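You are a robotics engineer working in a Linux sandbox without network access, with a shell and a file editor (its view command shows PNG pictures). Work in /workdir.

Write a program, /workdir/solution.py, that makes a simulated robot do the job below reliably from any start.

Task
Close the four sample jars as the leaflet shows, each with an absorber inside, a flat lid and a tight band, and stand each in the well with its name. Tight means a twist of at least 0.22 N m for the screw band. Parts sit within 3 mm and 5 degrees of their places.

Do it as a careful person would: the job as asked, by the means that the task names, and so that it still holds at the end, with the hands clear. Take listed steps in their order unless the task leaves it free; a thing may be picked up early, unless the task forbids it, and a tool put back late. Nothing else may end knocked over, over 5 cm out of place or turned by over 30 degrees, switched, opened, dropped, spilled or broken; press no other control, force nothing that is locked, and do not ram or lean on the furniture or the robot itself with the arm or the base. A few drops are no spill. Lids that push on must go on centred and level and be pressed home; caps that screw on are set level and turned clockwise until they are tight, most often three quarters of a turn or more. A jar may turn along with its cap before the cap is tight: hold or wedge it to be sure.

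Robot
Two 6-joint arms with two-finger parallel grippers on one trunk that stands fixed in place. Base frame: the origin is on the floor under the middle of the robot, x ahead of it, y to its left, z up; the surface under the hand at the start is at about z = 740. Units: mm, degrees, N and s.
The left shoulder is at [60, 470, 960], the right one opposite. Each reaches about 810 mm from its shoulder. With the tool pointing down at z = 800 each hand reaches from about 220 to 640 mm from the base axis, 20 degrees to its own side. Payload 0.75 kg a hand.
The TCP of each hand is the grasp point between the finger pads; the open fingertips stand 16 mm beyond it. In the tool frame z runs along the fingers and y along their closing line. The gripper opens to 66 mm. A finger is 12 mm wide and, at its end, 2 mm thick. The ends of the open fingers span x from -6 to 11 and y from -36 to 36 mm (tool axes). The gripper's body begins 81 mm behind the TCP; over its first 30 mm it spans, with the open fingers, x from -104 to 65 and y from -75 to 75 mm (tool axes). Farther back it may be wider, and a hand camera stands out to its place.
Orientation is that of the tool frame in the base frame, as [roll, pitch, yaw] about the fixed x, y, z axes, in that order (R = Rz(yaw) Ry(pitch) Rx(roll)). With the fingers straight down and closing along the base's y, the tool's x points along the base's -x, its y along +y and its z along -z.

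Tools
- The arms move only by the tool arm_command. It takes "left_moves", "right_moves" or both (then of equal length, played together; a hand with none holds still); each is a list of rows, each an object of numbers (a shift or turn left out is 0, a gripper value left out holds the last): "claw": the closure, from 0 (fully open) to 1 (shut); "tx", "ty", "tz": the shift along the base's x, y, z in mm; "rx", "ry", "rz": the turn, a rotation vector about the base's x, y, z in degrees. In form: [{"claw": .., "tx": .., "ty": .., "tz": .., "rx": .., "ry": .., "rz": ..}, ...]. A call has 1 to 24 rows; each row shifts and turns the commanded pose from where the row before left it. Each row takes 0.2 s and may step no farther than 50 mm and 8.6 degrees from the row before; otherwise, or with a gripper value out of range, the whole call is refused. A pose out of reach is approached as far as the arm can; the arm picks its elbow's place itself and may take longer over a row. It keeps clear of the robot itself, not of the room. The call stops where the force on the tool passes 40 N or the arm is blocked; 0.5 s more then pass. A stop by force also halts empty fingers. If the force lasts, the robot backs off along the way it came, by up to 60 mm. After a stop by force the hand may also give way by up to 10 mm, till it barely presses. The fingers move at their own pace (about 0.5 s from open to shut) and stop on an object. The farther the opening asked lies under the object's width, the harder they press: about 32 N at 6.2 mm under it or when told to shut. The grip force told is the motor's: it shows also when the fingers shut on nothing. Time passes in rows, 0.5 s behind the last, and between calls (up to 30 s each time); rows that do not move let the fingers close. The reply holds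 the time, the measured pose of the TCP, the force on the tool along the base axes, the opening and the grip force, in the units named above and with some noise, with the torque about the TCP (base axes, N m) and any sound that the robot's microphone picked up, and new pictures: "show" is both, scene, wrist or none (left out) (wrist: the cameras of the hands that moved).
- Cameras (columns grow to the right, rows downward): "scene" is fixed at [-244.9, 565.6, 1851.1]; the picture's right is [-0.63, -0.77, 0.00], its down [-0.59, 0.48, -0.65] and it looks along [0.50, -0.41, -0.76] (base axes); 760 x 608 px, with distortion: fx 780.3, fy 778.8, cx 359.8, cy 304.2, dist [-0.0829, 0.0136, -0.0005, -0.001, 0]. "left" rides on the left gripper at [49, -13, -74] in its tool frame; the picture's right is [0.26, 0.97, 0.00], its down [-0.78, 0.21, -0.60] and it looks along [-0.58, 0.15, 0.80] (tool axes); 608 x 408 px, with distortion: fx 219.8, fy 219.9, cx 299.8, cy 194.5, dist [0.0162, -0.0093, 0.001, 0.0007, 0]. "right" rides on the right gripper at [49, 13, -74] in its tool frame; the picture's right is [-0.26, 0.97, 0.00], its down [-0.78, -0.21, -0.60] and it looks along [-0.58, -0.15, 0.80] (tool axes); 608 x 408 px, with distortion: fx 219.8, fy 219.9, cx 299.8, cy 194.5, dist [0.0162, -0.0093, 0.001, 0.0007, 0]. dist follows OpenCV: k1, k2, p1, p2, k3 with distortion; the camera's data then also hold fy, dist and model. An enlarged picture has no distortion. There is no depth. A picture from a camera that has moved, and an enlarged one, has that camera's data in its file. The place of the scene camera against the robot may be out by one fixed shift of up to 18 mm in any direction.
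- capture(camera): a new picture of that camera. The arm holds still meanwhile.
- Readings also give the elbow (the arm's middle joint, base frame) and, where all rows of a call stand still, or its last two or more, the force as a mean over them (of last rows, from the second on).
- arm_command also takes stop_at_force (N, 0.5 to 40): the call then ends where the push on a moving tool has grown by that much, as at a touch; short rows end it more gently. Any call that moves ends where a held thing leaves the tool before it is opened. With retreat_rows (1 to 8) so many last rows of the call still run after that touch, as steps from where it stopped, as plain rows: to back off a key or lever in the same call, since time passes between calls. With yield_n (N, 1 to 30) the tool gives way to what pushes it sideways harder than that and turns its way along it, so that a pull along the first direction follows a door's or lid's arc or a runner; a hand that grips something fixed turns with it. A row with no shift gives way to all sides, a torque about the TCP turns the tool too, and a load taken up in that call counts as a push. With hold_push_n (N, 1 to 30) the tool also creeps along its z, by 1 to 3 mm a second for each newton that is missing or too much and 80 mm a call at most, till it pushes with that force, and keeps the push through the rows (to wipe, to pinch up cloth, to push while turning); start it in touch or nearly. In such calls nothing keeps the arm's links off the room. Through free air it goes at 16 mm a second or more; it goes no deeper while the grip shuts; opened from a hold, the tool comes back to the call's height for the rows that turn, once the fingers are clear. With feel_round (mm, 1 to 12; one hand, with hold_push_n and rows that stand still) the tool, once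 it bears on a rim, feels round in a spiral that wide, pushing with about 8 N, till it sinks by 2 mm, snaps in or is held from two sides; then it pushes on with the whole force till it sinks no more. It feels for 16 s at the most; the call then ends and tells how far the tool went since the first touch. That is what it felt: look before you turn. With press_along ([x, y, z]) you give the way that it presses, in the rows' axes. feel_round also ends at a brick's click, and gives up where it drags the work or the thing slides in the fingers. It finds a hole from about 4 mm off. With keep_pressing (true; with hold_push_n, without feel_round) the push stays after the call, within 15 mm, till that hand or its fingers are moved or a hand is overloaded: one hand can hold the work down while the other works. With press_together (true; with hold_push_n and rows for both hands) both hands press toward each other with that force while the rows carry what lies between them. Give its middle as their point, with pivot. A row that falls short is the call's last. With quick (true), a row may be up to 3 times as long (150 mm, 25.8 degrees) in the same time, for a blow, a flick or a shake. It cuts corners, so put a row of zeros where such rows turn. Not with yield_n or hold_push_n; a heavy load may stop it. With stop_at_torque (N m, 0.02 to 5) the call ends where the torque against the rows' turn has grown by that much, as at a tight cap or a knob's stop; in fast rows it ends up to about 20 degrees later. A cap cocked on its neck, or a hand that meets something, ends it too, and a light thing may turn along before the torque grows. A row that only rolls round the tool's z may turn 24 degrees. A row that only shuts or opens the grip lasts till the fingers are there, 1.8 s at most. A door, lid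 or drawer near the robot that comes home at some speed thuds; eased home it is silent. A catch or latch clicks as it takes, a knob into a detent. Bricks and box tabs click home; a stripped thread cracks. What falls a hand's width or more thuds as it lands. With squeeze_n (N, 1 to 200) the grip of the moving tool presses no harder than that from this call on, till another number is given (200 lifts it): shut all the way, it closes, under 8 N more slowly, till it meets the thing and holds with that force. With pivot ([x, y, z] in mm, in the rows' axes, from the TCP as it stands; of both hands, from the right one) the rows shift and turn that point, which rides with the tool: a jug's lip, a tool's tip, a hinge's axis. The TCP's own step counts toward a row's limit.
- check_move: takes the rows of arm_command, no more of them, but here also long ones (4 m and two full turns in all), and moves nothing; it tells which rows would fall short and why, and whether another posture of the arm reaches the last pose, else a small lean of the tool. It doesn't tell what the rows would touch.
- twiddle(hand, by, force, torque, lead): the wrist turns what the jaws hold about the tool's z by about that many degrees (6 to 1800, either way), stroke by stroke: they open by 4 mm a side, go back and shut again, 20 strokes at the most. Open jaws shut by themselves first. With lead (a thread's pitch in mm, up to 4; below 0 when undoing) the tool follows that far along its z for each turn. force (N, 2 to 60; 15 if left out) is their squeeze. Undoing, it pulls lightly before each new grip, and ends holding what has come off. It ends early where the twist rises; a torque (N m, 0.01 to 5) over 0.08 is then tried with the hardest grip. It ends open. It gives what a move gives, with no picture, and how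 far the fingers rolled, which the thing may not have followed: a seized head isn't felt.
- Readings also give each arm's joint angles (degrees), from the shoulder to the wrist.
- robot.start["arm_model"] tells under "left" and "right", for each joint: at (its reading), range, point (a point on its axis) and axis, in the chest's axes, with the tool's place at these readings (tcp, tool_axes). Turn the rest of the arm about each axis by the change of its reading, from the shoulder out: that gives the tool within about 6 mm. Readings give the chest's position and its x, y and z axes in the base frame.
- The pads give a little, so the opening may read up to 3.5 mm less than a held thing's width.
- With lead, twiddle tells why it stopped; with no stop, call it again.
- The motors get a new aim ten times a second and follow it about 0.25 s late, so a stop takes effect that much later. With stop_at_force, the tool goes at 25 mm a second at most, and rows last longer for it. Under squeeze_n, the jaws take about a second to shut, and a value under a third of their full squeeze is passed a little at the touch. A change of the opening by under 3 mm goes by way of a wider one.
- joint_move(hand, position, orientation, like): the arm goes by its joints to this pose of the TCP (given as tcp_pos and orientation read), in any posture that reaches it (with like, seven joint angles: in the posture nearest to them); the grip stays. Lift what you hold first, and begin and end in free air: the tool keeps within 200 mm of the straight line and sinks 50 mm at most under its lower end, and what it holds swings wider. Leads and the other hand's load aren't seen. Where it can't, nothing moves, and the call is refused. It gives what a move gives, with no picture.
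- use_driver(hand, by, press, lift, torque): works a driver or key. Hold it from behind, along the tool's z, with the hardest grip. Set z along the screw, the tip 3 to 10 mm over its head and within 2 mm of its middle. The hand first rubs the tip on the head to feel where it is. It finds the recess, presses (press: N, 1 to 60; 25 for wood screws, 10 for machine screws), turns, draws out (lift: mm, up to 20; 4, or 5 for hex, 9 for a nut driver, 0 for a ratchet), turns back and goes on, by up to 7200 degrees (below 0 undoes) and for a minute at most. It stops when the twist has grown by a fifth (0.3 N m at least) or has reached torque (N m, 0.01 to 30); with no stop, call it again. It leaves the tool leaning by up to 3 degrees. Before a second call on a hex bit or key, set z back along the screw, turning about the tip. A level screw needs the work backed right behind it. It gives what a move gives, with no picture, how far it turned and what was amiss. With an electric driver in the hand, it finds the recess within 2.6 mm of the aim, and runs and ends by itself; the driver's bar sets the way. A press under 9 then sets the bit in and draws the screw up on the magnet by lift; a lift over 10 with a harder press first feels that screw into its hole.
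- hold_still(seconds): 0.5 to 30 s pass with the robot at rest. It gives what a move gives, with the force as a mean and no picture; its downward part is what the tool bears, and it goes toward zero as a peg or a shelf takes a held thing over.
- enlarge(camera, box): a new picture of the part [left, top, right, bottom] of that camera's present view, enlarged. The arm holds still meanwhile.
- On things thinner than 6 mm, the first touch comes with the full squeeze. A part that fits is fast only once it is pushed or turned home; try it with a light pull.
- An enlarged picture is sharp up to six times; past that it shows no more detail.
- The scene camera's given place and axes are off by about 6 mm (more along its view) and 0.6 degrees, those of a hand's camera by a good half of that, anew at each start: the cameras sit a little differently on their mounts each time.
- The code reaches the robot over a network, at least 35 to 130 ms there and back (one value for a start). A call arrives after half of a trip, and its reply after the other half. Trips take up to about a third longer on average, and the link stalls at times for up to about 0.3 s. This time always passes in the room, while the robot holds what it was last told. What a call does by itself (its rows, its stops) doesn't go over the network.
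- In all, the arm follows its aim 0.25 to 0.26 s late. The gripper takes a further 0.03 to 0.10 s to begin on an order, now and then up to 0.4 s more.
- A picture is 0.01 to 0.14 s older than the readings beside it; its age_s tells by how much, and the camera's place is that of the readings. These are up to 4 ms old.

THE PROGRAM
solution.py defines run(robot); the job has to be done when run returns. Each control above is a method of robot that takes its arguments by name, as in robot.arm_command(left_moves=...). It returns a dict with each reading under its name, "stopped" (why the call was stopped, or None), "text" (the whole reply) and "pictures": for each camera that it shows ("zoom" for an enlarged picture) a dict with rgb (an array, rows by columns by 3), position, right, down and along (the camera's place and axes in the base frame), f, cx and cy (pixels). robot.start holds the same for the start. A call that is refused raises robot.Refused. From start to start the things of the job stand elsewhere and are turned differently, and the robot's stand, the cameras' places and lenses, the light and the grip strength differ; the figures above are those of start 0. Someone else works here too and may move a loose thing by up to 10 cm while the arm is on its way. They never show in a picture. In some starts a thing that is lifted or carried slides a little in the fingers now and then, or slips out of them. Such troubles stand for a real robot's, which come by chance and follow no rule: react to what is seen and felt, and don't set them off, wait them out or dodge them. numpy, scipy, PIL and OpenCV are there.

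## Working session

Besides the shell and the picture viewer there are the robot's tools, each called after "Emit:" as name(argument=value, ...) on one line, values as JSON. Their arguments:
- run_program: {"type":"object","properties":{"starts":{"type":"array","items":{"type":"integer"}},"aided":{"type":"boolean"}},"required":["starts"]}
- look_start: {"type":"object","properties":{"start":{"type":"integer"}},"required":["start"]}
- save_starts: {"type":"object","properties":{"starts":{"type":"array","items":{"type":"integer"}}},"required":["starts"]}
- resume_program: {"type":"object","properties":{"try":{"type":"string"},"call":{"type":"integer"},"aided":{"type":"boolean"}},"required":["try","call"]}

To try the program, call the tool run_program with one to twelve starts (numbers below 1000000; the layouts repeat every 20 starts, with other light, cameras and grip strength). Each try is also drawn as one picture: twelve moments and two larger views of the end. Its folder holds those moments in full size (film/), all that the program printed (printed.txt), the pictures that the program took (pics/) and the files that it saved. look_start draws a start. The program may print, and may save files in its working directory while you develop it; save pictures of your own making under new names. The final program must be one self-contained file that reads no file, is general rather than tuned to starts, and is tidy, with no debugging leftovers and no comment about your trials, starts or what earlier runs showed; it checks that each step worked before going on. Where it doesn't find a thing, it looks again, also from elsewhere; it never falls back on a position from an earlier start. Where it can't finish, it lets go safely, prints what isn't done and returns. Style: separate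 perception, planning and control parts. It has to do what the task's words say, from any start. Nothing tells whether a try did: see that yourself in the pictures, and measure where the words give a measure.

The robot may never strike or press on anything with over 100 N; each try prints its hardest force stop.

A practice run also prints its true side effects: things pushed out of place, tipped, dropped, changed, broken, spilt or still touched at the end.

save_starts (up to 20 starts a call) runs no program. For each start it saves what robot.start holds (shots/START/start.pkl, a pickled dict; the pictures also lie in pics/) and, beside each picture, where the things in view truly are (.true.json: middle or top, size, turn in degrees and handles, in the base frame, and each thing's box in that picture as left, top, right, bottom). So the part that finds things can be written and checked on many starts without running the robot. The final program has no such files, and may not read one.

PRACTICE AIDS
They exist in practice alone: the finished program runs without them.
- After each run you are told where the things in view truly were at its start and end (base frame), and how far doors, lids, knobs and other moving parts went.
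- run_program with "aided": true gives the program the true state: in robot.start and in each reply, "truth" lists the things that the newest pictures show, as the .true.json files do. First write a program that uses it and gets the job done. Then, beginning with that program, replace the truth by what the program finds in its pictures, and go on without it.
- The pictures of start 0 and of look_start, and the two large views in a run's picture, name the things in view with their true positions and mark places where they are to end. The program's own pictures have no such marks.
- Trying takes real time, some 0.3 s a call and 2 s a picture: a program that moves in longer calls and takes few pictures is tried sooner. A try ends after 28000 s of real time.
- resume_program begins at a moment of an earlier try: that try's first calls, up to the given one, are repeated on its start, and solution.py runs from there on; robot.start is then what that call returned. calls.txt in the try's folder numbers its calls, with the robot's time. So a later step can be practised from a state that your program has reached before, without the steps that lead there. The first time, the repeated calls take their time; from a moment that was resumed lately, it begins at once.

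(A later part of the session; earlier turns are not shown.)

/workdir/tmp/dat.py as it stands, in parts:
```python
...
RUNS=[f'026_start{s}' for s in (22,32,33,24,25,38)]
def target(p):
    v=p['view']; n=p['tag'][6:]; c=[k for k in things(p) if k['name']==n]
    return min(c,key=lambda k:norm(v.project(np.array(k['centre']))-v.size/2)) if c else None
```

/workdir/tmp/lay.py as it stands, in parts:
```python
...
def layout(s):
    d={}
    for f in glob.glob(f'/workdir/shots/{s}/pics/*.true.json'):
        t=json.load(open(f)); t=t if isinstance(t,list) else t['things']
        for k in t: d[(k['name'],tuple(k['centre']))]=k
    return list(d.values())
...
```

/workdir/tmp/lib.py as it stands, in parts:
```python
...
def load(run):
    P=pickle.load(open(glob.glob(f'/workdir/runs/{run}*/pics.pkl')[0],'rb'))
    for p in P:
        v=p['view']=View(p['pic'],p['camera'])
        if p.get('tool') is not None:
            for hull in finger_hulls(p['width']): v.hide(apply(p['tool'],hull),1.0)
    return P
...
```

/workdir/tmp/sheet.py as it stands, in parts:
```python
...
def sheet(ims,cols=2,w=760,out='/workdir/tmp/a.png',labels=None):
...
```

```bash
cd /workdir; cat exp/common.py; for e in e15 e18 e19 e20 e21; do echo "#### $e"; cat exp/$e.py; done
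```

```text
import pickle, time
np.set_printoptions(precision=2,suppress=True,linewidth=200)
PICS=[]
def things(r):
    t=r['truth']; return t if isinstance(t,list) else t['things']
def named(r,n): return [t for t in things(r) if n in t['name']]
class X:
    def __init__(s,robot):
        s.robot=robot; s.bodies={h:Body(robot.start,h) for h in HANDS}; s.arms={h:Arm(robot,h,s.bodies[h]) for h in HANDS}
        s.cal=Calibration(s.bodies); s.out=open('o.txt','w',buffering=1)
    def log(s,*a): print(*a,file=s.out)
    def rep(s,a,tag): s.log(tag,'t',a.reply['t'],'p',a.pose[:3,3],'F',a.force,'M',a.torque,'w',a.width,'gf',a.reply[a.hand+'_gripper_force'],a.reply.get('stopped') or '',a.reply.get('sound',''))
    def look(s,a,box=None,tag=''):
        r=s.robot.enlarge(camera=a.hand,box=[int(b) for b in box]) if box is not None else s.robot.capture(camera=a.hand)
        p=list(r['pictures'].values())[0]; s.last=r
        v=View(p,a.body.camera(a.q)@inv(a.read_pose@a.body.stated_mount)@stated_camera(p))
        for hull in finger_hulls(a.width): v.hide(apply(a.pose,hull),1.0)
        PICS.append(dict(tag=tag,hand=a.hand,pic=p,camera=v.camera,tool=a.pose,width=a.width,q=a.q,truth=r.get('truth')))
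        return v
    def scene(s,p,half=90):
        v=View(s.robot.start['pictures']['scene']); c=v.project(np.array(p,float)); h=half*v.scale(p)
        return s.robot.enlarge(camera='scene',box=[int(c[0]-h*1.25),int(c[1]-h),int(c[0]+h*1.25),int(c[1]+h)])
    def park(s,a):
        sg=1 if a.hand=='left' else -1
        a.move(pose([330,470*sg,1000],tool_axes(0)))
    def calibrate(s,near,hands=HANDS,n=6):
        for h in HANDS:
            a=s.arms[h]; v=s.look(a,[150,60,450,260],'tips'); t=find_fingertips(View(PICS[-1]['pic'],v.camera),a.pose,a.width); s.log(h,'tips',t is not None and apply(inv(a.pose),t))
            s.cal.add_fingertips(h,v,t); s.park(a)
        s.cal.solve()
        yaws=range(0,360,6); tilt=4; rad=90
        for h in hands:
            a=s.arms[h]; tilt=4; rad=80
            for T in calibration_views(a.body,np.r_[near[:2],766],n):
                a.move(T); v=s.look(a,tag='cal'); t0=time.time(); f=find_holder(v,near,rad,yaws,tilt)
                if f is None: s.log(h,'none',a.q); continue
                s.cal.add_holder(h,a.q,v,f,False); m=s.cal.solve(); near=s.cal.holder()[:3,3]; y=s.cal.places[-1][2]; yaws=[y-8,y,y+8]; rad=40; tilt=2
                s.log(h,a.q.round(),f.position,f.count,round(f.support,2),m.round(1),s.cal.places[-1],round(time.time()-t0,1),a.reply['stopped'] or '')
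            s.park(a)
        for h in HANDS: s.log(h,s.bodies[h].errors)
        return s.cal.holder()
    def save(s): pickle.dump(PICS,open('pics.pkl','wb'))
    def tr(s,n,near):
        t=sorted(named(s.last,n),key=lambda t:norm(np.array(t['centre'][:2])-near[:2]))[:1]
        s.log('  TRUTH',[(k['name'],k['centre'],k['yaw'],k['tilt'],k['foot_top_z']) for k in t]); return t[0] if t else None
    def down(s,a,T,tag,h=50):
        assert np.isfinite(strain(a.body,T)),(tag,a.body.joints(T))
        if h: a.move(shifted(T,[0,0,h+40]))
        a.slide(shifted(T,[0,0,20])); a.slide(T,step=5); s.rep(a,tag); s.log('   err',a.pose[:3,3]-T[:3,3])
    def G(s,a,p,zg=0,lean=0,head=None):
        Rm=tool_axes(bearing(a.body,np.array(p)) if head is None else head,lean); return pose(np.array(p)-Rm@[3.5,0,zg],Rm)
    def zoom(s,a,p,half,tag=''):
        v=View(s.robot.start['pictures'][a.hand],a.body.camera(a.q)); c=v.project(p); r=half*v.scale(p)
        return s.look(a,[max(0,c[0]-1.49*r),max(0,c[1]-r),min(607,c[0]+1.49*r),min(407,c[1]+r)],tag)
    def locate(s,a,n,near,outline,dz,T=None,lean=0):
        p=np.array(near,float)
        for k in range(3):
            a.move(gazing(a.body,p,tool_axes(bearing(a.body,p),lean),160)); v=s.zoom(a,p,50,'loc '+n); t=s.tr(n,p)
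            if t is None: s.look(a); t=s.tr(n,p)
            c=np.array(t['centre'])+[3,0,dz]; far=norm(c[:2]-p[:2])>15; p=c
            if not far: break
        f=fit_outline(v,outline,pose(p),7,[5,5,.3,.1,.1,.1]); f=fit_outline(v,outline,f.pose,2,[5,5,.3,.1,.1,.1]); s.log('fit',n,f.position,f.support); return f.position
    def cmd(s,a,name,**k):
        r=getattr(s.robot,name)(**k); a.read(r); a.aim=a.read_pose; s.log('>',name,{u:v for u,v in k.items() if 'moves' not in u},'|',' | '.join(l for l in r['text'].split('\n') if not l.startswith(('left_','right_','chest','t:')))); s.rep(a,name); return r
O_JAR=circle_outline((0,0,0),24.8,unit([1,0,1]),90); O_LID=circle_outline((0,0,0),26.15,ANY,90)
O_BAND=np.vstack([circle_outline((0,0,0),28.75,DARKER,90),circle_outline((0,0,0),21.6,LIGHTER,90)])
def resumed(robot,start,el,er):
    real=robot.start; st=pickle.load(open(f'/workdir/shots/{start}/start.pkl','rb')); robot.start=st
    x=X(robot); x.bodies['left'].set(np.array(el,float)); x.bodies['right'].set(np.array(er,float))
    r=robot.hold_still(seconds=0.5)
    for a in x.arms.values(): a.read(r); a.aim=a.read_pose
    return x
#### e15
def run(robot):
    x=X(robot)
    try: go(x,robot)
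    finally: x.save()
def inhand(x,a,outline,guess,tag):
    v=x.zoom(a,guess[:3,3],38,tag); f=fit_outline(v,outline,guess,4,[3,3,3,4,4,4]); f=fit_outline(v,outline,f.pose,1.5,[3,3,3,4,4,4])
    h=inv(a.pose)@f.pose; x.log('  in hand',h[:3,3],'was',(inv(a.pose)@guess)[:3,3],'axis',f.axis,f.support); return h
def go(x,robot):
    H=named(robot.start,'holder')[0]
    Hd=x.calibrate(np.array(H['centre'])); L,R=x.arms['left'],x.arms['right']; G,down,tr=x.G,x.down,x.tr
    w=apply(Hd,[*WELLS['tomato'],0]); x.log('well',w)
    p=np.array([424,323,787.])
    for k in range(3):
        p=x.locate(L,'spinach',p,O_JAR,3)
        T=G(L,(p[0],p[1],755+46))
        down(L,T,'at jar',0); L.grip(0); x.rep(L,'grip')
        if L.width>40: break
        L.slide(shifted(T,[0,0,60])); L.grip(66)
    L.slide(shifted(T,[0,0,60]),step=15)
    T=G(L,(w[0],w[1],766+46+5)); down(L,T,'over well'); x.log(L.trim(np.zeros(3),T[:3,3],0.6))
    for dz in(8,16,22):
        L.slide(shifted(T,[0,0,-dz]),step=3,learn=False); x.rep(L,f'in {dz}')
    L.grip(66); x.rep(L,'open'); L.slide(shifted(T,[0,0,50]),learn=False); x.park(L)
    # lid
    p=x.locate(R,'lid',(520,-169,768),O_LID,2)
    T=G(R,p-[0,0,1],12.5,10); down(R,T,'at lid',0); R.grip(0,squeeze_n=15); x.rep(R,'grip'); h=inv(R.pose)@pose(p)
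    R.slide(shifted(T,[0,0,70])); h=inhand(x,R,O_LID,R.pose@h,'lid held')
    goal=np.array([w[0],w[1],809+7.]); T=G(R,goal,12.5,10); T=shifted(T,goal-apply(T,h[:3,3])); down(R,T,'over jar',20); x.log(R.trim(h[:3,3],goal,0.6)); x.look(R,tag='lid over'); tr('lid',w); tr('spinach',w)
    R.grip(66); x.rep(R,'open'); R.slide(shifted(T,[0,0,50]))
    lid=x.locate(R,'lid',(w[0],w[1],809),O_LID,2); x.log('lid-well',lid-w)
    p=np.array((395,-171,769.))
    for off in((0,0),(0,1.5),(-2.5,0),(0,-3.5),(0,0)):
        p=x.locate(R,'band',p,O_BAND,7,lean=0 if p[1]<0 else 10); t=tr('band',p)
        if t['tilt']>15: break
        T=G(R,p-[0,0,4],12,10); down(R,T,'at band',0); R.grip(0,squeeze_n=25); x.rep(R,'grip'); h=inv(R.pose)@pose(p)
        R.slide(shifted(T,[0,0,70]),learn=False); h=inhand(x,R,O_BAND,R.pose@h,'band held')
        goal=lid+[*off,14+3]; T=G(R,goal-[0,0,4],12,10); T=shifted(T,goal-apply(T,h[:3,3])); down(R,T,'over jar',20); R.trim(h[:3,3],goal,0.5); x.log('OFFSET',apply(R.pose,h[:3,3])-lid-[0,0,14]); x.look(R,tag='band over'); tr('band',w)
        R.grip(66); x.rep(R,'open'); R.slide(shifted(T,[0,0,40])); p=lid+[0,0,8]
    x.locate(R,'band',p,O_BAND,7,lean=10); t=tr('band',w); x.park(R)
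    T=G(L,(w[0],w[1],t['centre'][2]+2),10); down(L,T,'at band'); x.look(L,tag='before twist')
    L.grip(0,squeeze_n=30); x.rep(L,'grip')
    for k in range(10):
        L.send([pose(L.aim[:3,3]+[0,0,-.1],L.aim[:3,:3]@rot_z(5)) ,pose(L.aim[:3,3]+[0,0,-.2],L.aim[:3,:3]@rot_z(10)),pose(L.aim[:3,3]+[0,0,-.3],L.aim[:3,:3]@rot_z(15))]); x.rep(L,f'turn {k}')
        if k%3==0: x.look(L,tag='twisted'); tr('band',w); tr('spinach',w)
    L.grip(66); L.slide(shifted(L.pose,[0,0,50])); x.look(L,tag='twisted'); x.park(L); x.scene(w+[0,0,30],50)
#### e18
def run(robot):
    x=resumed(robot,1,[-1.1,-0.14,0.09,1.8,-0.68,3.36,-3.57,-1.54,2.64,-0.21,-0.07,-0.01],[-0.65,-0.28,-0.18,1.87,-0.79,2.1,0.14,2.71,-0.47,-0.18,-0.28,0])
    try: go(x,robot)
    finally: x.save()
def go(x,robot):
    L,R=x.arms['left'],x.arms['right']; G,down,tr=x.G,x.down,x.tr
    x.park(R); w=np.array([352.2,55.5,816])
    def st(tag):
        x.look(L,tag='tw'); t=[sorted(named(x.last,n),key=lambda t:norm(np.array(t['centre'][:2])-w[:2]))[:1] for n in('band','spinach')]
        x.log(tag,L.pose[:3,3].round(1),'F',L.force,'Mz',L.torque[2],'w',L.width,[(*k[0]['centre'][:2],k[0]['yaw'],k[0]['tilt'],k[0]['foot_top_z'][1]) if k else None for k in t],L.reply['stopped'] or '')
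    for stroke,(dz,n) in enumerate([(3,5),(6,4),(12,5),(12,5)]):
        p=x.locate(L,'band',w,O_BAND,7)
        Rm=tool_axes(bearing(L.body,p))@rot_z(-90); T=pose(p+[0,0,-9+16],Rm)
        L.move(shifted(T,[0,0,50])); L.slide(shifted(T,[0,0,18])); x.log(L.trim(np.zeros(3),T[:3,3],0.5)); L.slide(T,step=4,learn=False); x.log('err',L.pose[:3,3]-T[:3,3])
        L.grip(0,squeeze_n=200); st('grip')
        L.send([shifted(L.aim,[0,0,-dz*k/3]) for k in(1,2,3)],rest=1); st(f'press {dz}')
        L.send([],rest=10); st('wait')
        for k in range(n):
            step=8 if stroke<2 else 4
            L.send([L.aim@pose(R=rot_z(step*j)) for j in range(1,6)]); st(f'turn {step*5}')
        L.send([shifted(L.aim,[0,0,dz+4])],rest=1); st('eased')
        L.grip(66); st('open')
        L.send([shifted(L.aim,[0,0,15]),shifted(L.aim,[0,0,40])]); L.aim_known=False
    x.park(L)
#### e19
def run(robot):
    x=X(robot)
    try: go(x,robot)
    finally: x.save()
def go(x,robot):
    H=named(robot.start,'holder')[0]
    Hd=x.calibrate(np.array(H['centre'])); L,R=x.arms['left'],x.arms['right']; G,down,tr=x.G,x.down,x.tr
    pickle.dump(([x.bodies[h].errors for h in HANDS],Hd),open('cal.pkl','wb'))
    # web between the two wells nearest the robot
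    W=apply(Hd,[[*w,0] for w in WELLS.values()]); o=np.argsort(W[:,0])[:2]; a,b=W[o]; mid=(a+b)/2; line=unit(a-b)
    head=azimuth(line)+90; head=head if abs(wrap(head))<90 else head+180
    best=min([(strain(L.body,G(L,mid-[0,0,2],9,l,head)),l) for l in(0,10,20,30)]); x.log(mid,head,best)
    T=G(L,mid-[0,0,2],9,best[1],head); L.grip(52); down(L,T,'at web'); x.look(L,tag='web'); L.grip(0); x.rep(L,'grip')
    shift=np.array([395,66,766])-Hd[:3,3]
    for f in(.25,.5,.75,1):
        L.slide(shifted(T,shift*f),step=6,learn=False); x.rep(L,'drag'); x.look(L,tag='drag'); tr('holder',mid)
    L.grip(50); L.slide(shifted(L.pose,[0,0,50]),learn=False); L.grip(66)
    L.move(pose([330,100,1000],tool_axes(-60,0))); x.look(L,tag='after'); tr('holder',mid)
    L.move(pose([330,300,950],tool_axes(-90,20))); x.look(L,tag='after')
    x.park(L)
#### e20
def run(robot):
    (el,er),Hd=pickle.load(open('/workdir/runs/024_start16/cal.pkl','rb'))
    x=resumed(robot,16,el,er)
    try: go(x,robot)
    finally: x.save()
def go(x,robot):
    L,R=x.arms['left'],x.arms['right']; G,down,tr=x.G,x.down,x.tr
    p=np.array([399,68,766.]); L.move(gazing(L.body,p,tool_axes(bearing(L.body,p),0),230)); v=x.look(L,tag='holder'); f=find_holder(v,p,30,[-96,-90,-84],.5); Hd=f.pose; x.log(f.position,f.support); tr('holder',p)
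    w=apply(Hd,[*WELLS['beet'],0]); w[2]=766
    p=x.locate(L,'beet',(308,423,772),O_JAR,3,lean=-10)
    T=G(L,(p[0],p[1],740+46)); down(L,T,'at jar',0); L.grip(0); x.rep(L,'grip')
    L.slide(shifted(T,[0,0,90]),step=15); x.zoom(L,p+[0,0,90],45,'jar held'); x.look(L,tag='jar held'); tr('beet',p); x.log(L.pose[:3,3])
    for off in [(0,0),(1.5,0),(0,2.5),(-2.5,0),(0,-3.5),(3.5,3.5)]:
        T=G(L,(w[0]+off[0],w[1]+off[1],766+46+5)); x.log('OFF',off); down(L,T,'over well',20); x.log(L.trim(np.zeros(3),T[:3,3],0.5)); x.look(L,tag='over'); t=tr('beet',w); h=tr('holder',w)
        x.log('   true offset',np.array(t['centre'])-apply(pose(h['centre'],rot_z(h['yaw'])),[*WELLS['beet'],0]))
        for dz in(8,16):
            L.slide(shifted(T,[0,0,-dz]),step=3,learn=False); x.log(' in',dz,L.pose[:3,3]-T[:3,3],L.force)
        if L.pose[2,3]>T[2,3]-9:
            x.cmd(L,'arm_command',left_moves=[{'tz':0}]*4,hold_push_n=8,feel_round=5); x.log(L.pose[:3,3]-T[:3,3])
        x.look(L,tag='in'); tr('beet',w); tr('holder',w)
        L.send([shifted(L.aim,[0,0,k]) for k in(5,10,20,30,45)],rest=1); L.aim_known=False
    x.park(L)
#### e21
def viewpoint(body,target,distance,direction=UP,headings=None,pixel=GAZE):
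    best=None
    for heading in (bearing(body,target)+np.arange(-135,136,22.5) if headings is None else headings):
        for lean in range(-40,41,8):
            T=gazing(body,target,tool_axes(heading,lean),distance,pixel)
            off=angle_between(apply(T,body.mount[:3,3])-target,direction)
            if (best is not None and (off/10)**2>best[0]) or lowest(T)<812: continue
            c=(off/10)**2+strain(body,T)
            if np.isfinite(c) and (best is None or c<best[0]): best=(c,T,off)
    return best
def run(robot):
    x=X(robot)
    try: go(x,robot)
    finally: x.save(); pickle.dump(([x.bodies[h].errors for h in HANDS],x.cal.holder()),open('cal.pkl','wb'))
def go(x,robot):
    import glob,json
    L,R=x.arms['left'],x.arms['right']
    x.park(L); x.park(R); p=np.array([480,70,766.]); L.move(viewpoint(L.body,p,340)[1]); v=x.look(L,tag='overview'); f=find_holder(v,p,130,tilt=4); x.log('overview',f and (f.position,f.support))
    Hd=x.calibrate(f.position if f else np.array(named(x.last,'holder')[0]['centre']))
    for a,ts in((L,[(290,410),(440,410),(600,410),(610,90),(310,90)]),(R,[(290,-290),(440,-290),(600,-290)])):
        seen={}
        for t in ts:
            sg=1 if a is L else -1
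            c,T,off=viewpoint(a.body,np.r_[t,750.],340,headings=[-15*sg],pixel=(300,80)); a.move(T); x.look(a,tag='survey'); x.log('survey',t,off,a.q)
        for p in PICS:
            if p['tag'] in('survey','cal'):
                for k in things(p): seen[tuple(k['centre'])]=k
        n=0
        for k in sorted(seen.values(),key=lambda k:k['centre'][1]):
            if 'holder' in k['name'] or (('band' in k['name'] or 'lid' in k['name'])!=(a is R)): continue
            if 'sachet' in k['name'] or 'lid' in k['name']:
                n+=1
                if n%2: continue
            p=np.array(k['centre'])+[3,-3,3]; b=viewpoint(a.body,p,170)
            if b is None: x.log('no view',k); continue
            a.move(shifted(b[1],[0,0,30])); a.move(b[1]); x.zoom(a,p,52,'close '+k['name']); x.log(k['name'],k['centre'],k['tilt'],'off',round(b[2]),a.q.round(),a.reply['stopped'] or '')
        x.park(a)
```

```bash
cd /workdir; for f in lib dat det2 sheet mos lay; do echo "#### $f"; cat tmp/$f.py; done; ls runs; ls runs/026_start22; nproc; free -g
```

```text
#### lib
import pickle,glob,sys,time,json
sys.path.insert(0,'/workdir/tmp')
for f in sorted(glob.glob('/workdir/src/[a-z]_*.py')): exec(compile(open(f).read(),f,'exec'))
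from sheet import sheet
np.set_printoptions(precision=2,suppress=True,linewidth=200)
def load(run):
    P=pickle.load(open(glob.glob(f'/workdir/runs/{run}*/pics.pkl')[0],'rb'))
    for p in P:
        v=p['view']=View(p['pic'],p['camera'])
        if p.get('tool') is not None:
            for hull in finger_hulls(p['width']): v.hide(apply(p['tool'],hull),1.0)
    return P
def draw(v,items,scale=1,base=None):
    im=cv2.resize(v.rgb,None,fx=scale,fy=scale,interpolation=cv2.INTER_CUBIC) if base is None else base
    for pts,col in items:
        for p in (v.project(pts)+.5)*scale-.5: cv2.circle(im,(int(round(p[0])),int(round(p[1]))),1,col if not isinstance(col,int) else (255,0,255),-1)
    return im
def drawfit(v,outline,f,scale=1,base=None):
    pts=apply(f.pose,outline[:,:3]); return draw(v,[(pts[f.good],(0,255,255)),(pts[~f.good&f.seen],(255,0,0))],scale,base)
#### dat
from lib import *
def things(p):
    t=p['truth']; return t if isinstance(t,list) else t['things']
RUNS=[f'026_start{s}' for s in (22,32,33,24,25,38)]
def target(p):
    v=p['view']; n=p['tag'][6:]; c=[k for k in things(p) if k['name']==n]
    return min(c,key=lambda k:norm(v.project(np.array(k['centre']))-v.size/2)) if c else None
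#### det2
from det import *
for r in RUNS:
    P=load(r); H=pickle.load(open(glob.glob(f'/workdir/runs/{r}/cal.pkl')[0],'rb'))[1]; Ht=[k for p in P for k in things(p) if 'holder' in k['name']][0]; off=H[:3,3]-np.r_[Ht['centre'][:2],766]
    for p in P:
        if not p['tag'].startswith('close') or 'sachet' in p['tag']: continue
        k=target(p); kind=p['tag'].split()[-1]
        if k is None: continue
        v=p['view']; c=top(k)+off; t0=time.time()
        F={'jar':find_jars,'lid':find_lids,'band':find_bands}[kind](v,np.r_[c[:2]+[5,-5],{'jar':781,'lid':768,'band':762}[kind]],40)
        print(r[-2:],k['name'],k['tilt'],[(t.name or '',round(float(t.quality),2),(t.position-c).round(1).tolist(),round(t.tilt,1),round(azimuth(t.axis))) for t in F],round(time.time()-t0,1))
#### sheet
import sys,glob
from PIL import Image, ImageDraw
def sheet(ims,cols=2,w=760,out='/workdir/tmp/a.png',labels=None):
    ims=[Image.open(i).convert('RGB') if isinstance(i,str) else (i if isinstance(i,Image.Image) else Image.fromarray(i)) for i in ims]
    ims=[i.resize((w,int(i.height*w/i.width)),Image.LANCZOS) if i.width!=w else i for i in ims]
    H=max(i.height for i in ims); rows=(len(ims)+cols-1)//cols
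    W=Image.new('RGB',(w*cols,H*rows)); D=ImageDraw.Draw(W)
    for k,i in enumerate(ims):
        W.paste(i,(w*(k%cols),H*(k//cols)))
        if labels: D.text((w*(k%cols)+3,H*(k//cols)+2),str(labels[k]),fill=(255,255,0))
    W.save(out)
if __name__=='__main__':
    sheet(sys.argv[3:],int(sys.argv[1]),int(sys.argv[2]),labels=[f.split('/')[-1] for f in sys.argv[3:]])
#### mos
from lib import *
def mosaic(P,z=755.,cell=2.4):
    xs=np.arange(800,150,-cell); ys=np.arange(760,-680,-cell)
    G=np.stack(np.broadcast_arrays(xs[:,None],ys[None],z),-1); out=np.zeros(G.shape,np.uint8); best=np.zeros(G.shape[:2])
    for p in P:
        v=p['view']; px=v.project(G); ok=v.shows(px)&(v.local(G)[...,2]>10); d=v.camera[:3,3]-G; q=d[...,2]/np.linalg.norm(d,axis=2)*ok
        m=q>best; out[m]=v.sample(v.rgb,px)[m]; best[m]=q[m]
    return out,best
if __name__=='__main__':
    ims=[]
    for s in (22,32,33,24,25,38):
        P=[p for p in load(f'026_start{s}') if p['tag']=='survey']; im,b=mosaic(P); im[b<.5]//=3; ims.append(im)
    sheet(ims,2,750,labels=(22,32,33,24,25,38))
#### lay
from lib import *
def layout(s):
    d={}
    for f in glob.glob(f'/workdir/shots/{s}/pics/*.true.json'):
        t=json.load(open(f)); t=t if isinstance(t,list) else t['things']
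        for k in t: d[(k['name'],tuple(k['centre']))]=k
    return list(d.values())
if __name__=='__main__':
  for s in range(20):
    L=layout(s); H=[k for k in L if 'holder' in k['name']][0]; T=pose(H['centre'],rot_z(H['yaw']))
    W=apply(T,[[*w,0] for w in WELLS.values()])
    dl=np.hypot(W[:,0]-60,W[:,1]-470); dr=np.hypot(W[:,0]-60,W[:,1]+470)
    print(s,H['centre'][:2],H['yaw'],dl.round(),dr.round(),[(k['name'][:4],*map(int,k['centre'][:2])) for k in L if ('jar' in k['name'] or 'band' in k['name']) and k is not H and -90<k['centre'][1]<200],len(L))
002_start1
003_start5
004_start5
005_start1
006_start1
006_start12
006_start5
007_start5
008_start1
008_start3
009_start1
010_start1
011_start1
012_start1
013_start1
014_start5
015_start5
016_start5
017_start1
017_start5
018_start5
019_start5
020_start1
021_start1
022_start1
023_start1
024_start16
025_start16
026_start22
026_start24
026_start25
026_start32
026_start33
026_start38
cal.pkl
calls.txt
film.png
o.txt
pics.pkl
printed.txt
solution.py
2
               total        used        free      shared  buff/cache   available
Mem:               3           0           3           0           0           3
Swap:              0           0           0
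```

View /workdir/start0/pics/000_scene.png

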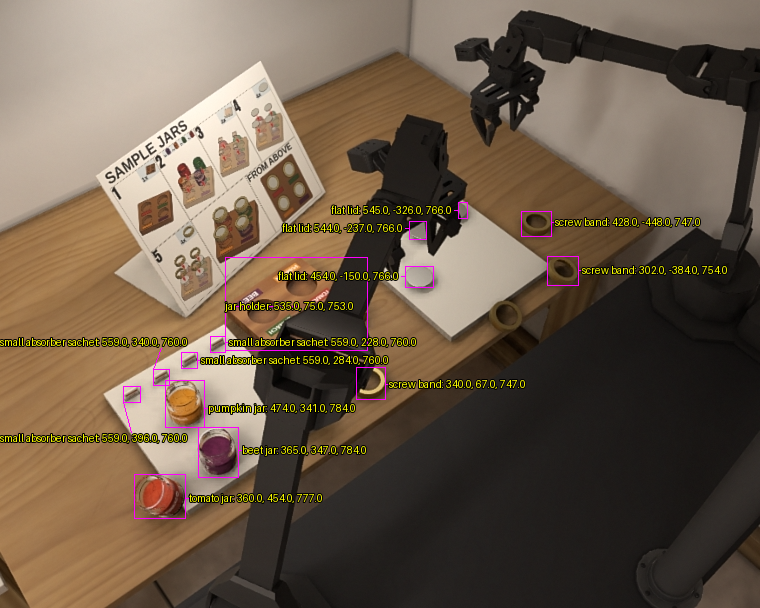

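```bash
cd /workdir/tmp; python lay.py; cat det.py; python - <<'E'
from lay import *
for s in (0,1,2):
    for k in layout(s): print(s,k['name'],k['centre'],k['size'],k['yaw'],k['tilt'],k.get('foot_top_z'))
E
```

```text
0 [535.0, 75.0] 96.0 [618. 549. 676. 613.] [654. 720. 720. 781.] [('spin', 343, 174), ('scre', 340, 67)] 16
1 [411.0, 80.0] 70.0 [505. 457. 579. 538.] [598. 689. 617. 706.] [('toma', 601, 176)] 16
2 [473.0, 66.0] 91.0 [578. 508. 636. 573.] [608. 684. 666. 735.] [] 16
3 [554.0, 82.0] -13.0 [565. 651. 604. 685.] [767. 809. 687. 734.] [('toma', 341, 83), ('scre', 366, -44)] 16
4 [548.0, 75.0] -86.0 [638. 697. 570. 636.] [801. 740. 740. 674.] [('scre', 384, 59)] 16
5 [536.0, 60.0] -82.0 [632. 697. 570. 642.] [782. 726. 717. 655.] [('toma', 324, 123), ('scre', 342, -16)] 16
6 [491.0, 45.0] -8.0 [538. 615. 593. 664.] [695. 740. 617. 668.] [] 16
7 [483.0, 78.0] -171.0 [646. 593. 580. 520.] [694. 623. 750. 686.] [('scre', 319, 59)] 16
8 [543.0, 57.0] -93.0 [652. 705. 579. 638.] [784. 716. 730. 656.] [('toma', 339, 82), ('scre', 319, -20)] 16
9 [553.0, 84.0] 0.0 [558. 634. 615. 685.] [753. 811. 684. 748.] [('toma', 377, 4)] 16
10 [546.0, 75.0] -7.0 [560. 641. 609. 684.] [750. 799. 675. 729.] [('pump', 324, 166), ('scre', 345, -11)] 16
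11 [422.0, 33.0] 111.0 [598. 508. 623. 538.] [551. 605. 627. 675.] [] 16
12 [420.0, 35.0] 93.0 [575. 497. 623. 552.] [552. 628. 609. 679.] [('toma', 399, 178), ('pump', 240, 58)] 16
13 [548.0, 32.0] -83.0 [659. 725. 597. 669.] [769. 715. 703. 643.] [('beet', 308, 196), ('scre', 354, -47)] 16
14 [497.0, 82.0] -97.0 [605. 653. 529. 584.] [771. 695. 727. 646.] [('pump', 341, 119), ('scre', 329, -18)] 16
15 [531.0, 119.0] 170.0 [652. 574. 615. 530.] [733. 687. 808. 766.] [('toma', 328, 130)] 16
16 [507.0, 38.0] -91.0 [632. 691. 564. 629.] [745. 679. 691. 618.] [] 16
17 [509.0, 33.0] -87.0 [632. 696. 568. 638.] [744. 682. 684. 616.] [('beet', 323, 129), ('scre', 323, 27)] 16
18 [496.0, 18.0] 8.0 [559. 617. 633. 684.] [657. 723. 596. 669.] [('spin', 314, 148), ('pump', 334, -10)] 16
19 [479.0, 77.0] 178.0 [643. 578. 588. 516.] [677. 620. 745. 694.] [('beet', 324, 146)] 16
from dat import *
import collections
def truths(P):
    d={}
    for p in P:
        for k in things(p): d[tuple(k['centre'])]=k
    return list(d.values())
def top(k): return np.array(k['centre'])+[0,0,{'jar':5.3,'band':7,'lid':2.3,'sachet':8}[k['name'].split()[-1]]]
if __name__=='__main__':
  for r in sys.argv[1:] or RUNS:
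    P=load(r); S=[p for p in P if p['tag']=='survey']; TR=[k for k in truths(S) if 'holder' not in k['name'] and 'board' not in k['name']]
    H=pickle.load(open(glob.glob(f'/workdir/runs/{r}/cal.pkl')[0],'rb'))[1]
    hits=collections.defaultdict(list); false=[]; t0=time.time()
    for i,p in enumerate(S):
        v=p['view']; c=v.camera[:3,3]+[40,0,0]
        for f,z in((spot_jars,781),(find_lids,768),(find_bands,762),(spot_sachets,760)):
            for t in f(v,np.r_[c[:2],z],300):
                m=[j for j,k in enumerate(TR) if k['name'].endswith(t.kind) and (t.name is None or t.name in k['name']) and t.apart(top(k))<25]
                if m: hits[m[0]].append((round(t.quality,2),round(t.apart(top(TR[m[0]]))),round(t.position[2]-top(TR[m[0]])[2]),round(t.tilt)))
                else: false.append((i,t.kind,t.name,t.position.round().tolist(),round(float(t.quality),2),'H' if np.abs(apply(inv(H),t.position)[:2]).max()<95 else ''))
    print(r,round(time.time()-t0,1),'s')
    for j,k in sorted(enumerate(TR),key=lambda a:a[1]['name']):
        if len(hits[j])<2 or 'band' in k['name']: print('  ',k['name'],k['centre'],k['tilt'],[tuple(map(float,h)) for h in hits[j]])
    print('  false',false)
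0 jar holder [535.0, 75.0, 753.0] [180.0, 190.0, 26.0] 96.0 0 [740.0, 766.0]
0 tomato jar [360.0, 454.0, 777.0] [56.0, 56.0, 58.0] 110.0 23 [736.0, 818.0]
0 small absorber sachet [559.0, 396.0, 760.0] [26.0, 28.0, 6.0] -90.0 90 [746.0, 774.0]
0 flat lid [454.0, -150.0, 766.0] [52.0, 52.0, 5.0] -89.0 0 [764.0, 768.0]
0 spinach jar [343.0, 174.0, 778.0] [56.0, 56.0, 58.0] -78.0 31 [737.0, 820.0]
0 small absorber sachet [559.0, 340.0, 760.0] [26.0, 28.0, 6.0] -90.0 90 [746.0, 774.0]
0 flat lid [543.0, -148.0, 766.0] [52.0, 52.0, 5.0] -89.0 0 [764.0, 768.0]
0 pumpkin jar [474.0, 341.0, 784.0] [56.0, 56.0, 58.0] 26.0 0 [755.0, 813.0]
0 small absorber sachet [559.0, 284.0, 760.0] [26.0, 28.0, 6.0] -90.0 90 [746.0, 774.0]
0 flat lid [544.0, -237.0, 766.0] [52.0, 52.0, 5.0] -89.0 0 [764.0, 768.0]
0 beet jar [365.0, 347.0, 784.0] [56.0, 56.0, 58.0] 176.0 0 [755.0, 813.0]
0 small absorber sachet [559.0, 228.0, 760.0] [26.0, 28.0, 6.0] -90.0 90 [746.0, 774.0]
0 flat lid [545.0, -326.0, 766.0] [52.0, 52.0, 5.0] -89.0 0 [764.0, 768.0]
0 screw band [340.0, 67.0, 747.0] [59.0, 59.0, 14.0] -33.0 0 [740.0, 753.0]
0 screw band [428.0, -448.0, 747.0] [59.0, 59.0, 14.0] 86.0 0 [740.0, 753.0]
0 screw band [302.0, -384.0, 754.0] [59.0, 59.0, 14.0] -71.0 16 [738.0, 770.0]
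1 jar holder [411.0, 80.0, 753.0] [180.0, 190.0, 26.0] 70.0 0 [740.0, 766.0]
1 tomato jar [601.0, 176.0, 769.0] [56.0, 56.0, 58.0] 54.0 0 [740.0, 798.0]
1 small absorber sachet [592.0, 474.0, 760.0] [26.0, 28.0, 6.0] -86.0 90 [746.0, 774.0]
1 flat lid [514.0, -170.0, 766.0] [52.0, 52.0, 5.0] -88.0 0 [764.0, 768.0]
1 spinach jar [422.0, 321.0, 784.0] [56.0, 56.0, 58.0] -116.0 0 [755.0, 813.0]
1 small absorber sachet [596.0, 418.0, 760.0] [26.0, 28.0, 6.0] -86.0 90 [746.0, 774.0]
1 flat lid [603.0, -166.0, 766.0] [52.0, 52.0, 5.0] -88.0 0 [764.0, 768.0]
1 small absorber sachet [600.0, 362.0, 760.0] [26.0, 28.0, 6.0] -86.0 90 [746.0, 774.0]
1 flat lid [606.0, -255.0, 766.0] [52.0, 52.0, 5.0] -88.0 0 [764.0, 768.0]
1 beet jar [474.0, 520.0, 778.0] [56.0, 56.0, 58.0] 27.0 30 [734.0, 822.0]
1 small absorber sachet [604.0, 306.0, 760.0] [26.0, 28.0, 6.0] -86.0 90 [746.0, 774.0]
1 flat lid [610.0, -344.0, 766.0] [52.0, 52.0, 5.0] -88.0 0 [764.0, 768.0]
1 screw band [536.0, -300.0, 762.0] [59.0, 59.0, 14.0] 95.0 0 [755.0, 768.0]
1 screw band [595.0, -425.0, 747.0] [59.0, 59.0, 14.0] 131.0 0 [740.0, 753.0]
1 screw band [389.0, -173.0, 762.0] [59.0, 59.0, 14.0] -165.0 0 [755.0, 768.0]
1 screw band [309.0, -337.0, 747.0] [59.0, 59.0, 14.0] 83.0 0 [740.0, 753.0]
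2 jar holder [473.0, 66.0, 753.0] [180.0, 190.0, 26.0] 91.0 0 [740.0, 766.0]
2 tomato jar [461.0, 210.0, 776.0] [56.0, 56.0, 58.0] -142.0 21 [735.0, 818.0]
2 small absorber sachet [586.0, 439.0, 760.0] [26.0, 28.0, 6.0] -90.0 90 [746.0, 774.0]
2 flat lid [492.0, -154.0, 766.0] [52.0, 52.0, 5.0] -88.0 0 [764.0, 768.0]
2 spinach jar [524.0, 375.0, 784.0] [56.0, 56.0, 58.0] -136.0 0 [755.0, 813.0]
2 small absorber sachet [586.0, 383.0, 760.0] [26.0, 28.0, 6.0] -90.0 90 [746.0, 774.0]
2 pumpkin jar [666.0, 388.0, 769.0] [56.0, 56.0, 58.0] 124.0 0 [740.0, 798.0]
2 flat lid [583.0, -240.0, 766.0] [52.0, 52.0, 5.0] -88.0 0 [764.0, 768.0]
2 beet jar [316.0, 362.0, 769.0] [56.0, 56.0, 58.0] -5.0 0 [740.0, 798.0]
2 small absorber sachet [586.0, 271.0, 760.0] [26.0, 28.0, 6.0] -90.0 90 [746.0, 774.0]
2 flat lid [586.0, -329.0, 766.0] [52.0, 52.0, 5.0] -88.0 0 [764.0, 768.0]
2 screw band [395.0, -115.0, 762.0] [59.0, 59.0, 14.0] -108.0 0 [755.0, 768.0]
2 screw band [454.0, -378.0, 762.0] [59.0, 59.0, 14.0] -94.0 0 [755.0, 769.0]
2 screw band [308.0, -263.0, 747.0] [59.0, 59.0, 14.0] 6.0 0 [740.0, 753.0]
2 screw band [502.0, -252.0, 762.0] [59.0, 59.0, 14.0] -101.0 0 [755.0, 768.0]
2 lid board [494.0, -243.0, 752.0] [270.0, 270.0, 24.0] -88.0 0 [740.0, 764.0]
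```

```bash
cd /workdir/tmp; time python det2.py 2>&1 | grep -v lid
```

```text
22 tomato jar 21 [] 0.4
22 beet jar 0 [] 0.4
22 spinach jar 0 [('spinach', 0.96, [-3.3, 1.7, -1.1], 0.6, 152)] 0.2
22 pumpkin jar 0 [('pumpkin', 0.96, [-4.0, 1.5, 1.9], 3.1, 54)] 0.4
22 screw band 0 [('', 0.69, [4.6, 0.2, 0.1], 9.1, -151)] 0.2
22 screw band 0 [('', 0.72, [2.8, 1.4, -0.1], 10.9, 69)] 0.2
22 screw band 0 [('', 0.8, [1.6, -1.5, 0.7], 5.4, -126)] 0.2
32 pumpkin jar 0 [('pumpkin', 0.67, [1.2, 2.4, -3.5], 5.5, 88)] 0.4
32 tomato jar 21 [('tomato', 0.84, [0.8, -1.3, -1.5], 19.7, -82)] 0.4
32 beet jar 0 [('beet', 1.05, [-0.2, 0.8, -0.4], 0.6, 82)] 0.2
32 spinach jar 0 [('spinach', 1.05, [-0.5, 0.3, -1.0], 0.3, 67)] 0.2
32 screw band 0 [('', 0.79, [4.0, -0.8, 2.4], 7.7, -163)] 0.2
32 screw band 0 [('', 0.77, [3.1, -1.6, 0.8], 9.2, -163)] 0.2
32 screw band 0 [('', 0.81, [2.2, -0.2, 1.2], 8.5, -166)] 0.2
33 beet jar 22 [('beet', 0.63, [-6.5, -6.6, -3.9], 16.6, 29)] 0.4
33 tomato jar 0 [('tomato', 0.92, [-3.3, 1.2, 0.8], 13.1, 48)] 0.3
33 pumpkin jar 0 [('pumpkin', 1.05, [-3.4, -1.2, -0.1], 0.2, 139)] 0.3
33 spinach jar 0 [('spinach', 0.96, [-5.0, -0.4, -1.8], 0.5, 139)] 0.3
33 screw band 22 [('', 0.85, [2.9, -2.5, -0.5], 23.4, -176)] 0.2
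33 screw band 0 [('', 0.89, [2.0, -3.4, -2.5], 0.1, -163)] 0.2
33 screw band 0 [('', 1.01, [1.4, -2.9, -1.2], 0.1, 177)] 0.1
24 pumpkin jar 20 [] 0.3
24 beet jar 31 [] 0.3
24 tomato jar 0 [('tomato', 1.04, [-4.1, -0.5, 0.5], 0.2, -170)] 0.2
24 spinach jar 20 [('spinach', 0.96, [-6.5, 1.2, 0.6], 19.4, 78)] 0.2
24 screw band 0 [('', 0.94, [1.6, -0.0, -1.1], 0.2, 137)] 0.0
24 screw band 0 [('', 0.91, [0.9, -1.8, -2.0], 0.1, -149)] 0.2
24 screw band 0 [('', 0.96, [-0.3, -1.1, -0.6], 0.0, 105)] 0.0
25 tomato jar 0 [('tomato', 0.88, [-0.8, -0.3, 2.3], 15.3, -103)] 0.3
25 spinach jar 0 [] 0.4
25 pumpkin jar 0 [('pumpkin', 0.95, [-5.3, 0.6, -0.8], 1.3, 45)] 0.4
25 beet jar 0 [('beet', 0.94, [-5.5, -1.4, -2.3], 0.4, 115)] 0.2
25 screw band 0 [('', 0.86, [2.2, -1.6, 0.2], 0.1, -124)] 0.2
25 screw band 0 [('', 0.85, [0.8, -1.5, -0.8], 1.1, 42)] 0.2
25 screw band 0 [('', 0.93, [-0.3, -1.1, -0.7], 0.1, -140)] 0.1
38 pumpkin jar 0 [('pumpkin', 0.77, [-1.5, 0.5, -5.0], 0.4, 7)] 0.4
38 spinach jar 22 [('spinach', 0.78, [0.9, -6.6, -7.0], 0.2, -48)] 0.4
38 beet jar 0 [('beet', 1.0, [0.8, 1.9, -2.7], 0.4, 117)] 0.2
38 tomato jar 0 [('tomato', 0.85, [1.1, 0.7, 1.4], 4.0, -42)] 0.4
38 screw band 0 [('', 0.88, [-1.5, 1.4, -0.7], 3.5, -91)] 0.2
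38 screw band 0 [('', 0.84, [-1.0, 1.0, -1.6], 0.0, -128)] 0.2
38 screw band 0 [('', 0.83, [-0.4, 0.4, -1.4], 0.2, -119)] 0.2
real	0m13.255s
user	0m13.076s
sys	0m0.367s
```

```bash
cd /workdir/tmp; cat > j1.py <<'E'
from det import *
ims=[];lab=[]
for r in RUNS:
    P=load(r)
    for p in P:
        if p['tag'].startswith('close') and p['tag'].endswith('jar'):
            k=target(p)
            if k is None: continue
            im=p['view'].rgb; h,w=im.shape[:2]; ims.append(im[:,(w-h)//2:(w+h)//2]); lab.append(f"{r[-2:]} {k['name']} {k['tilt']}")
print(p['view'].size)
sheet(ims,6,300,labels=lab)
E
python j1.py
```

```text
[608 410]
```

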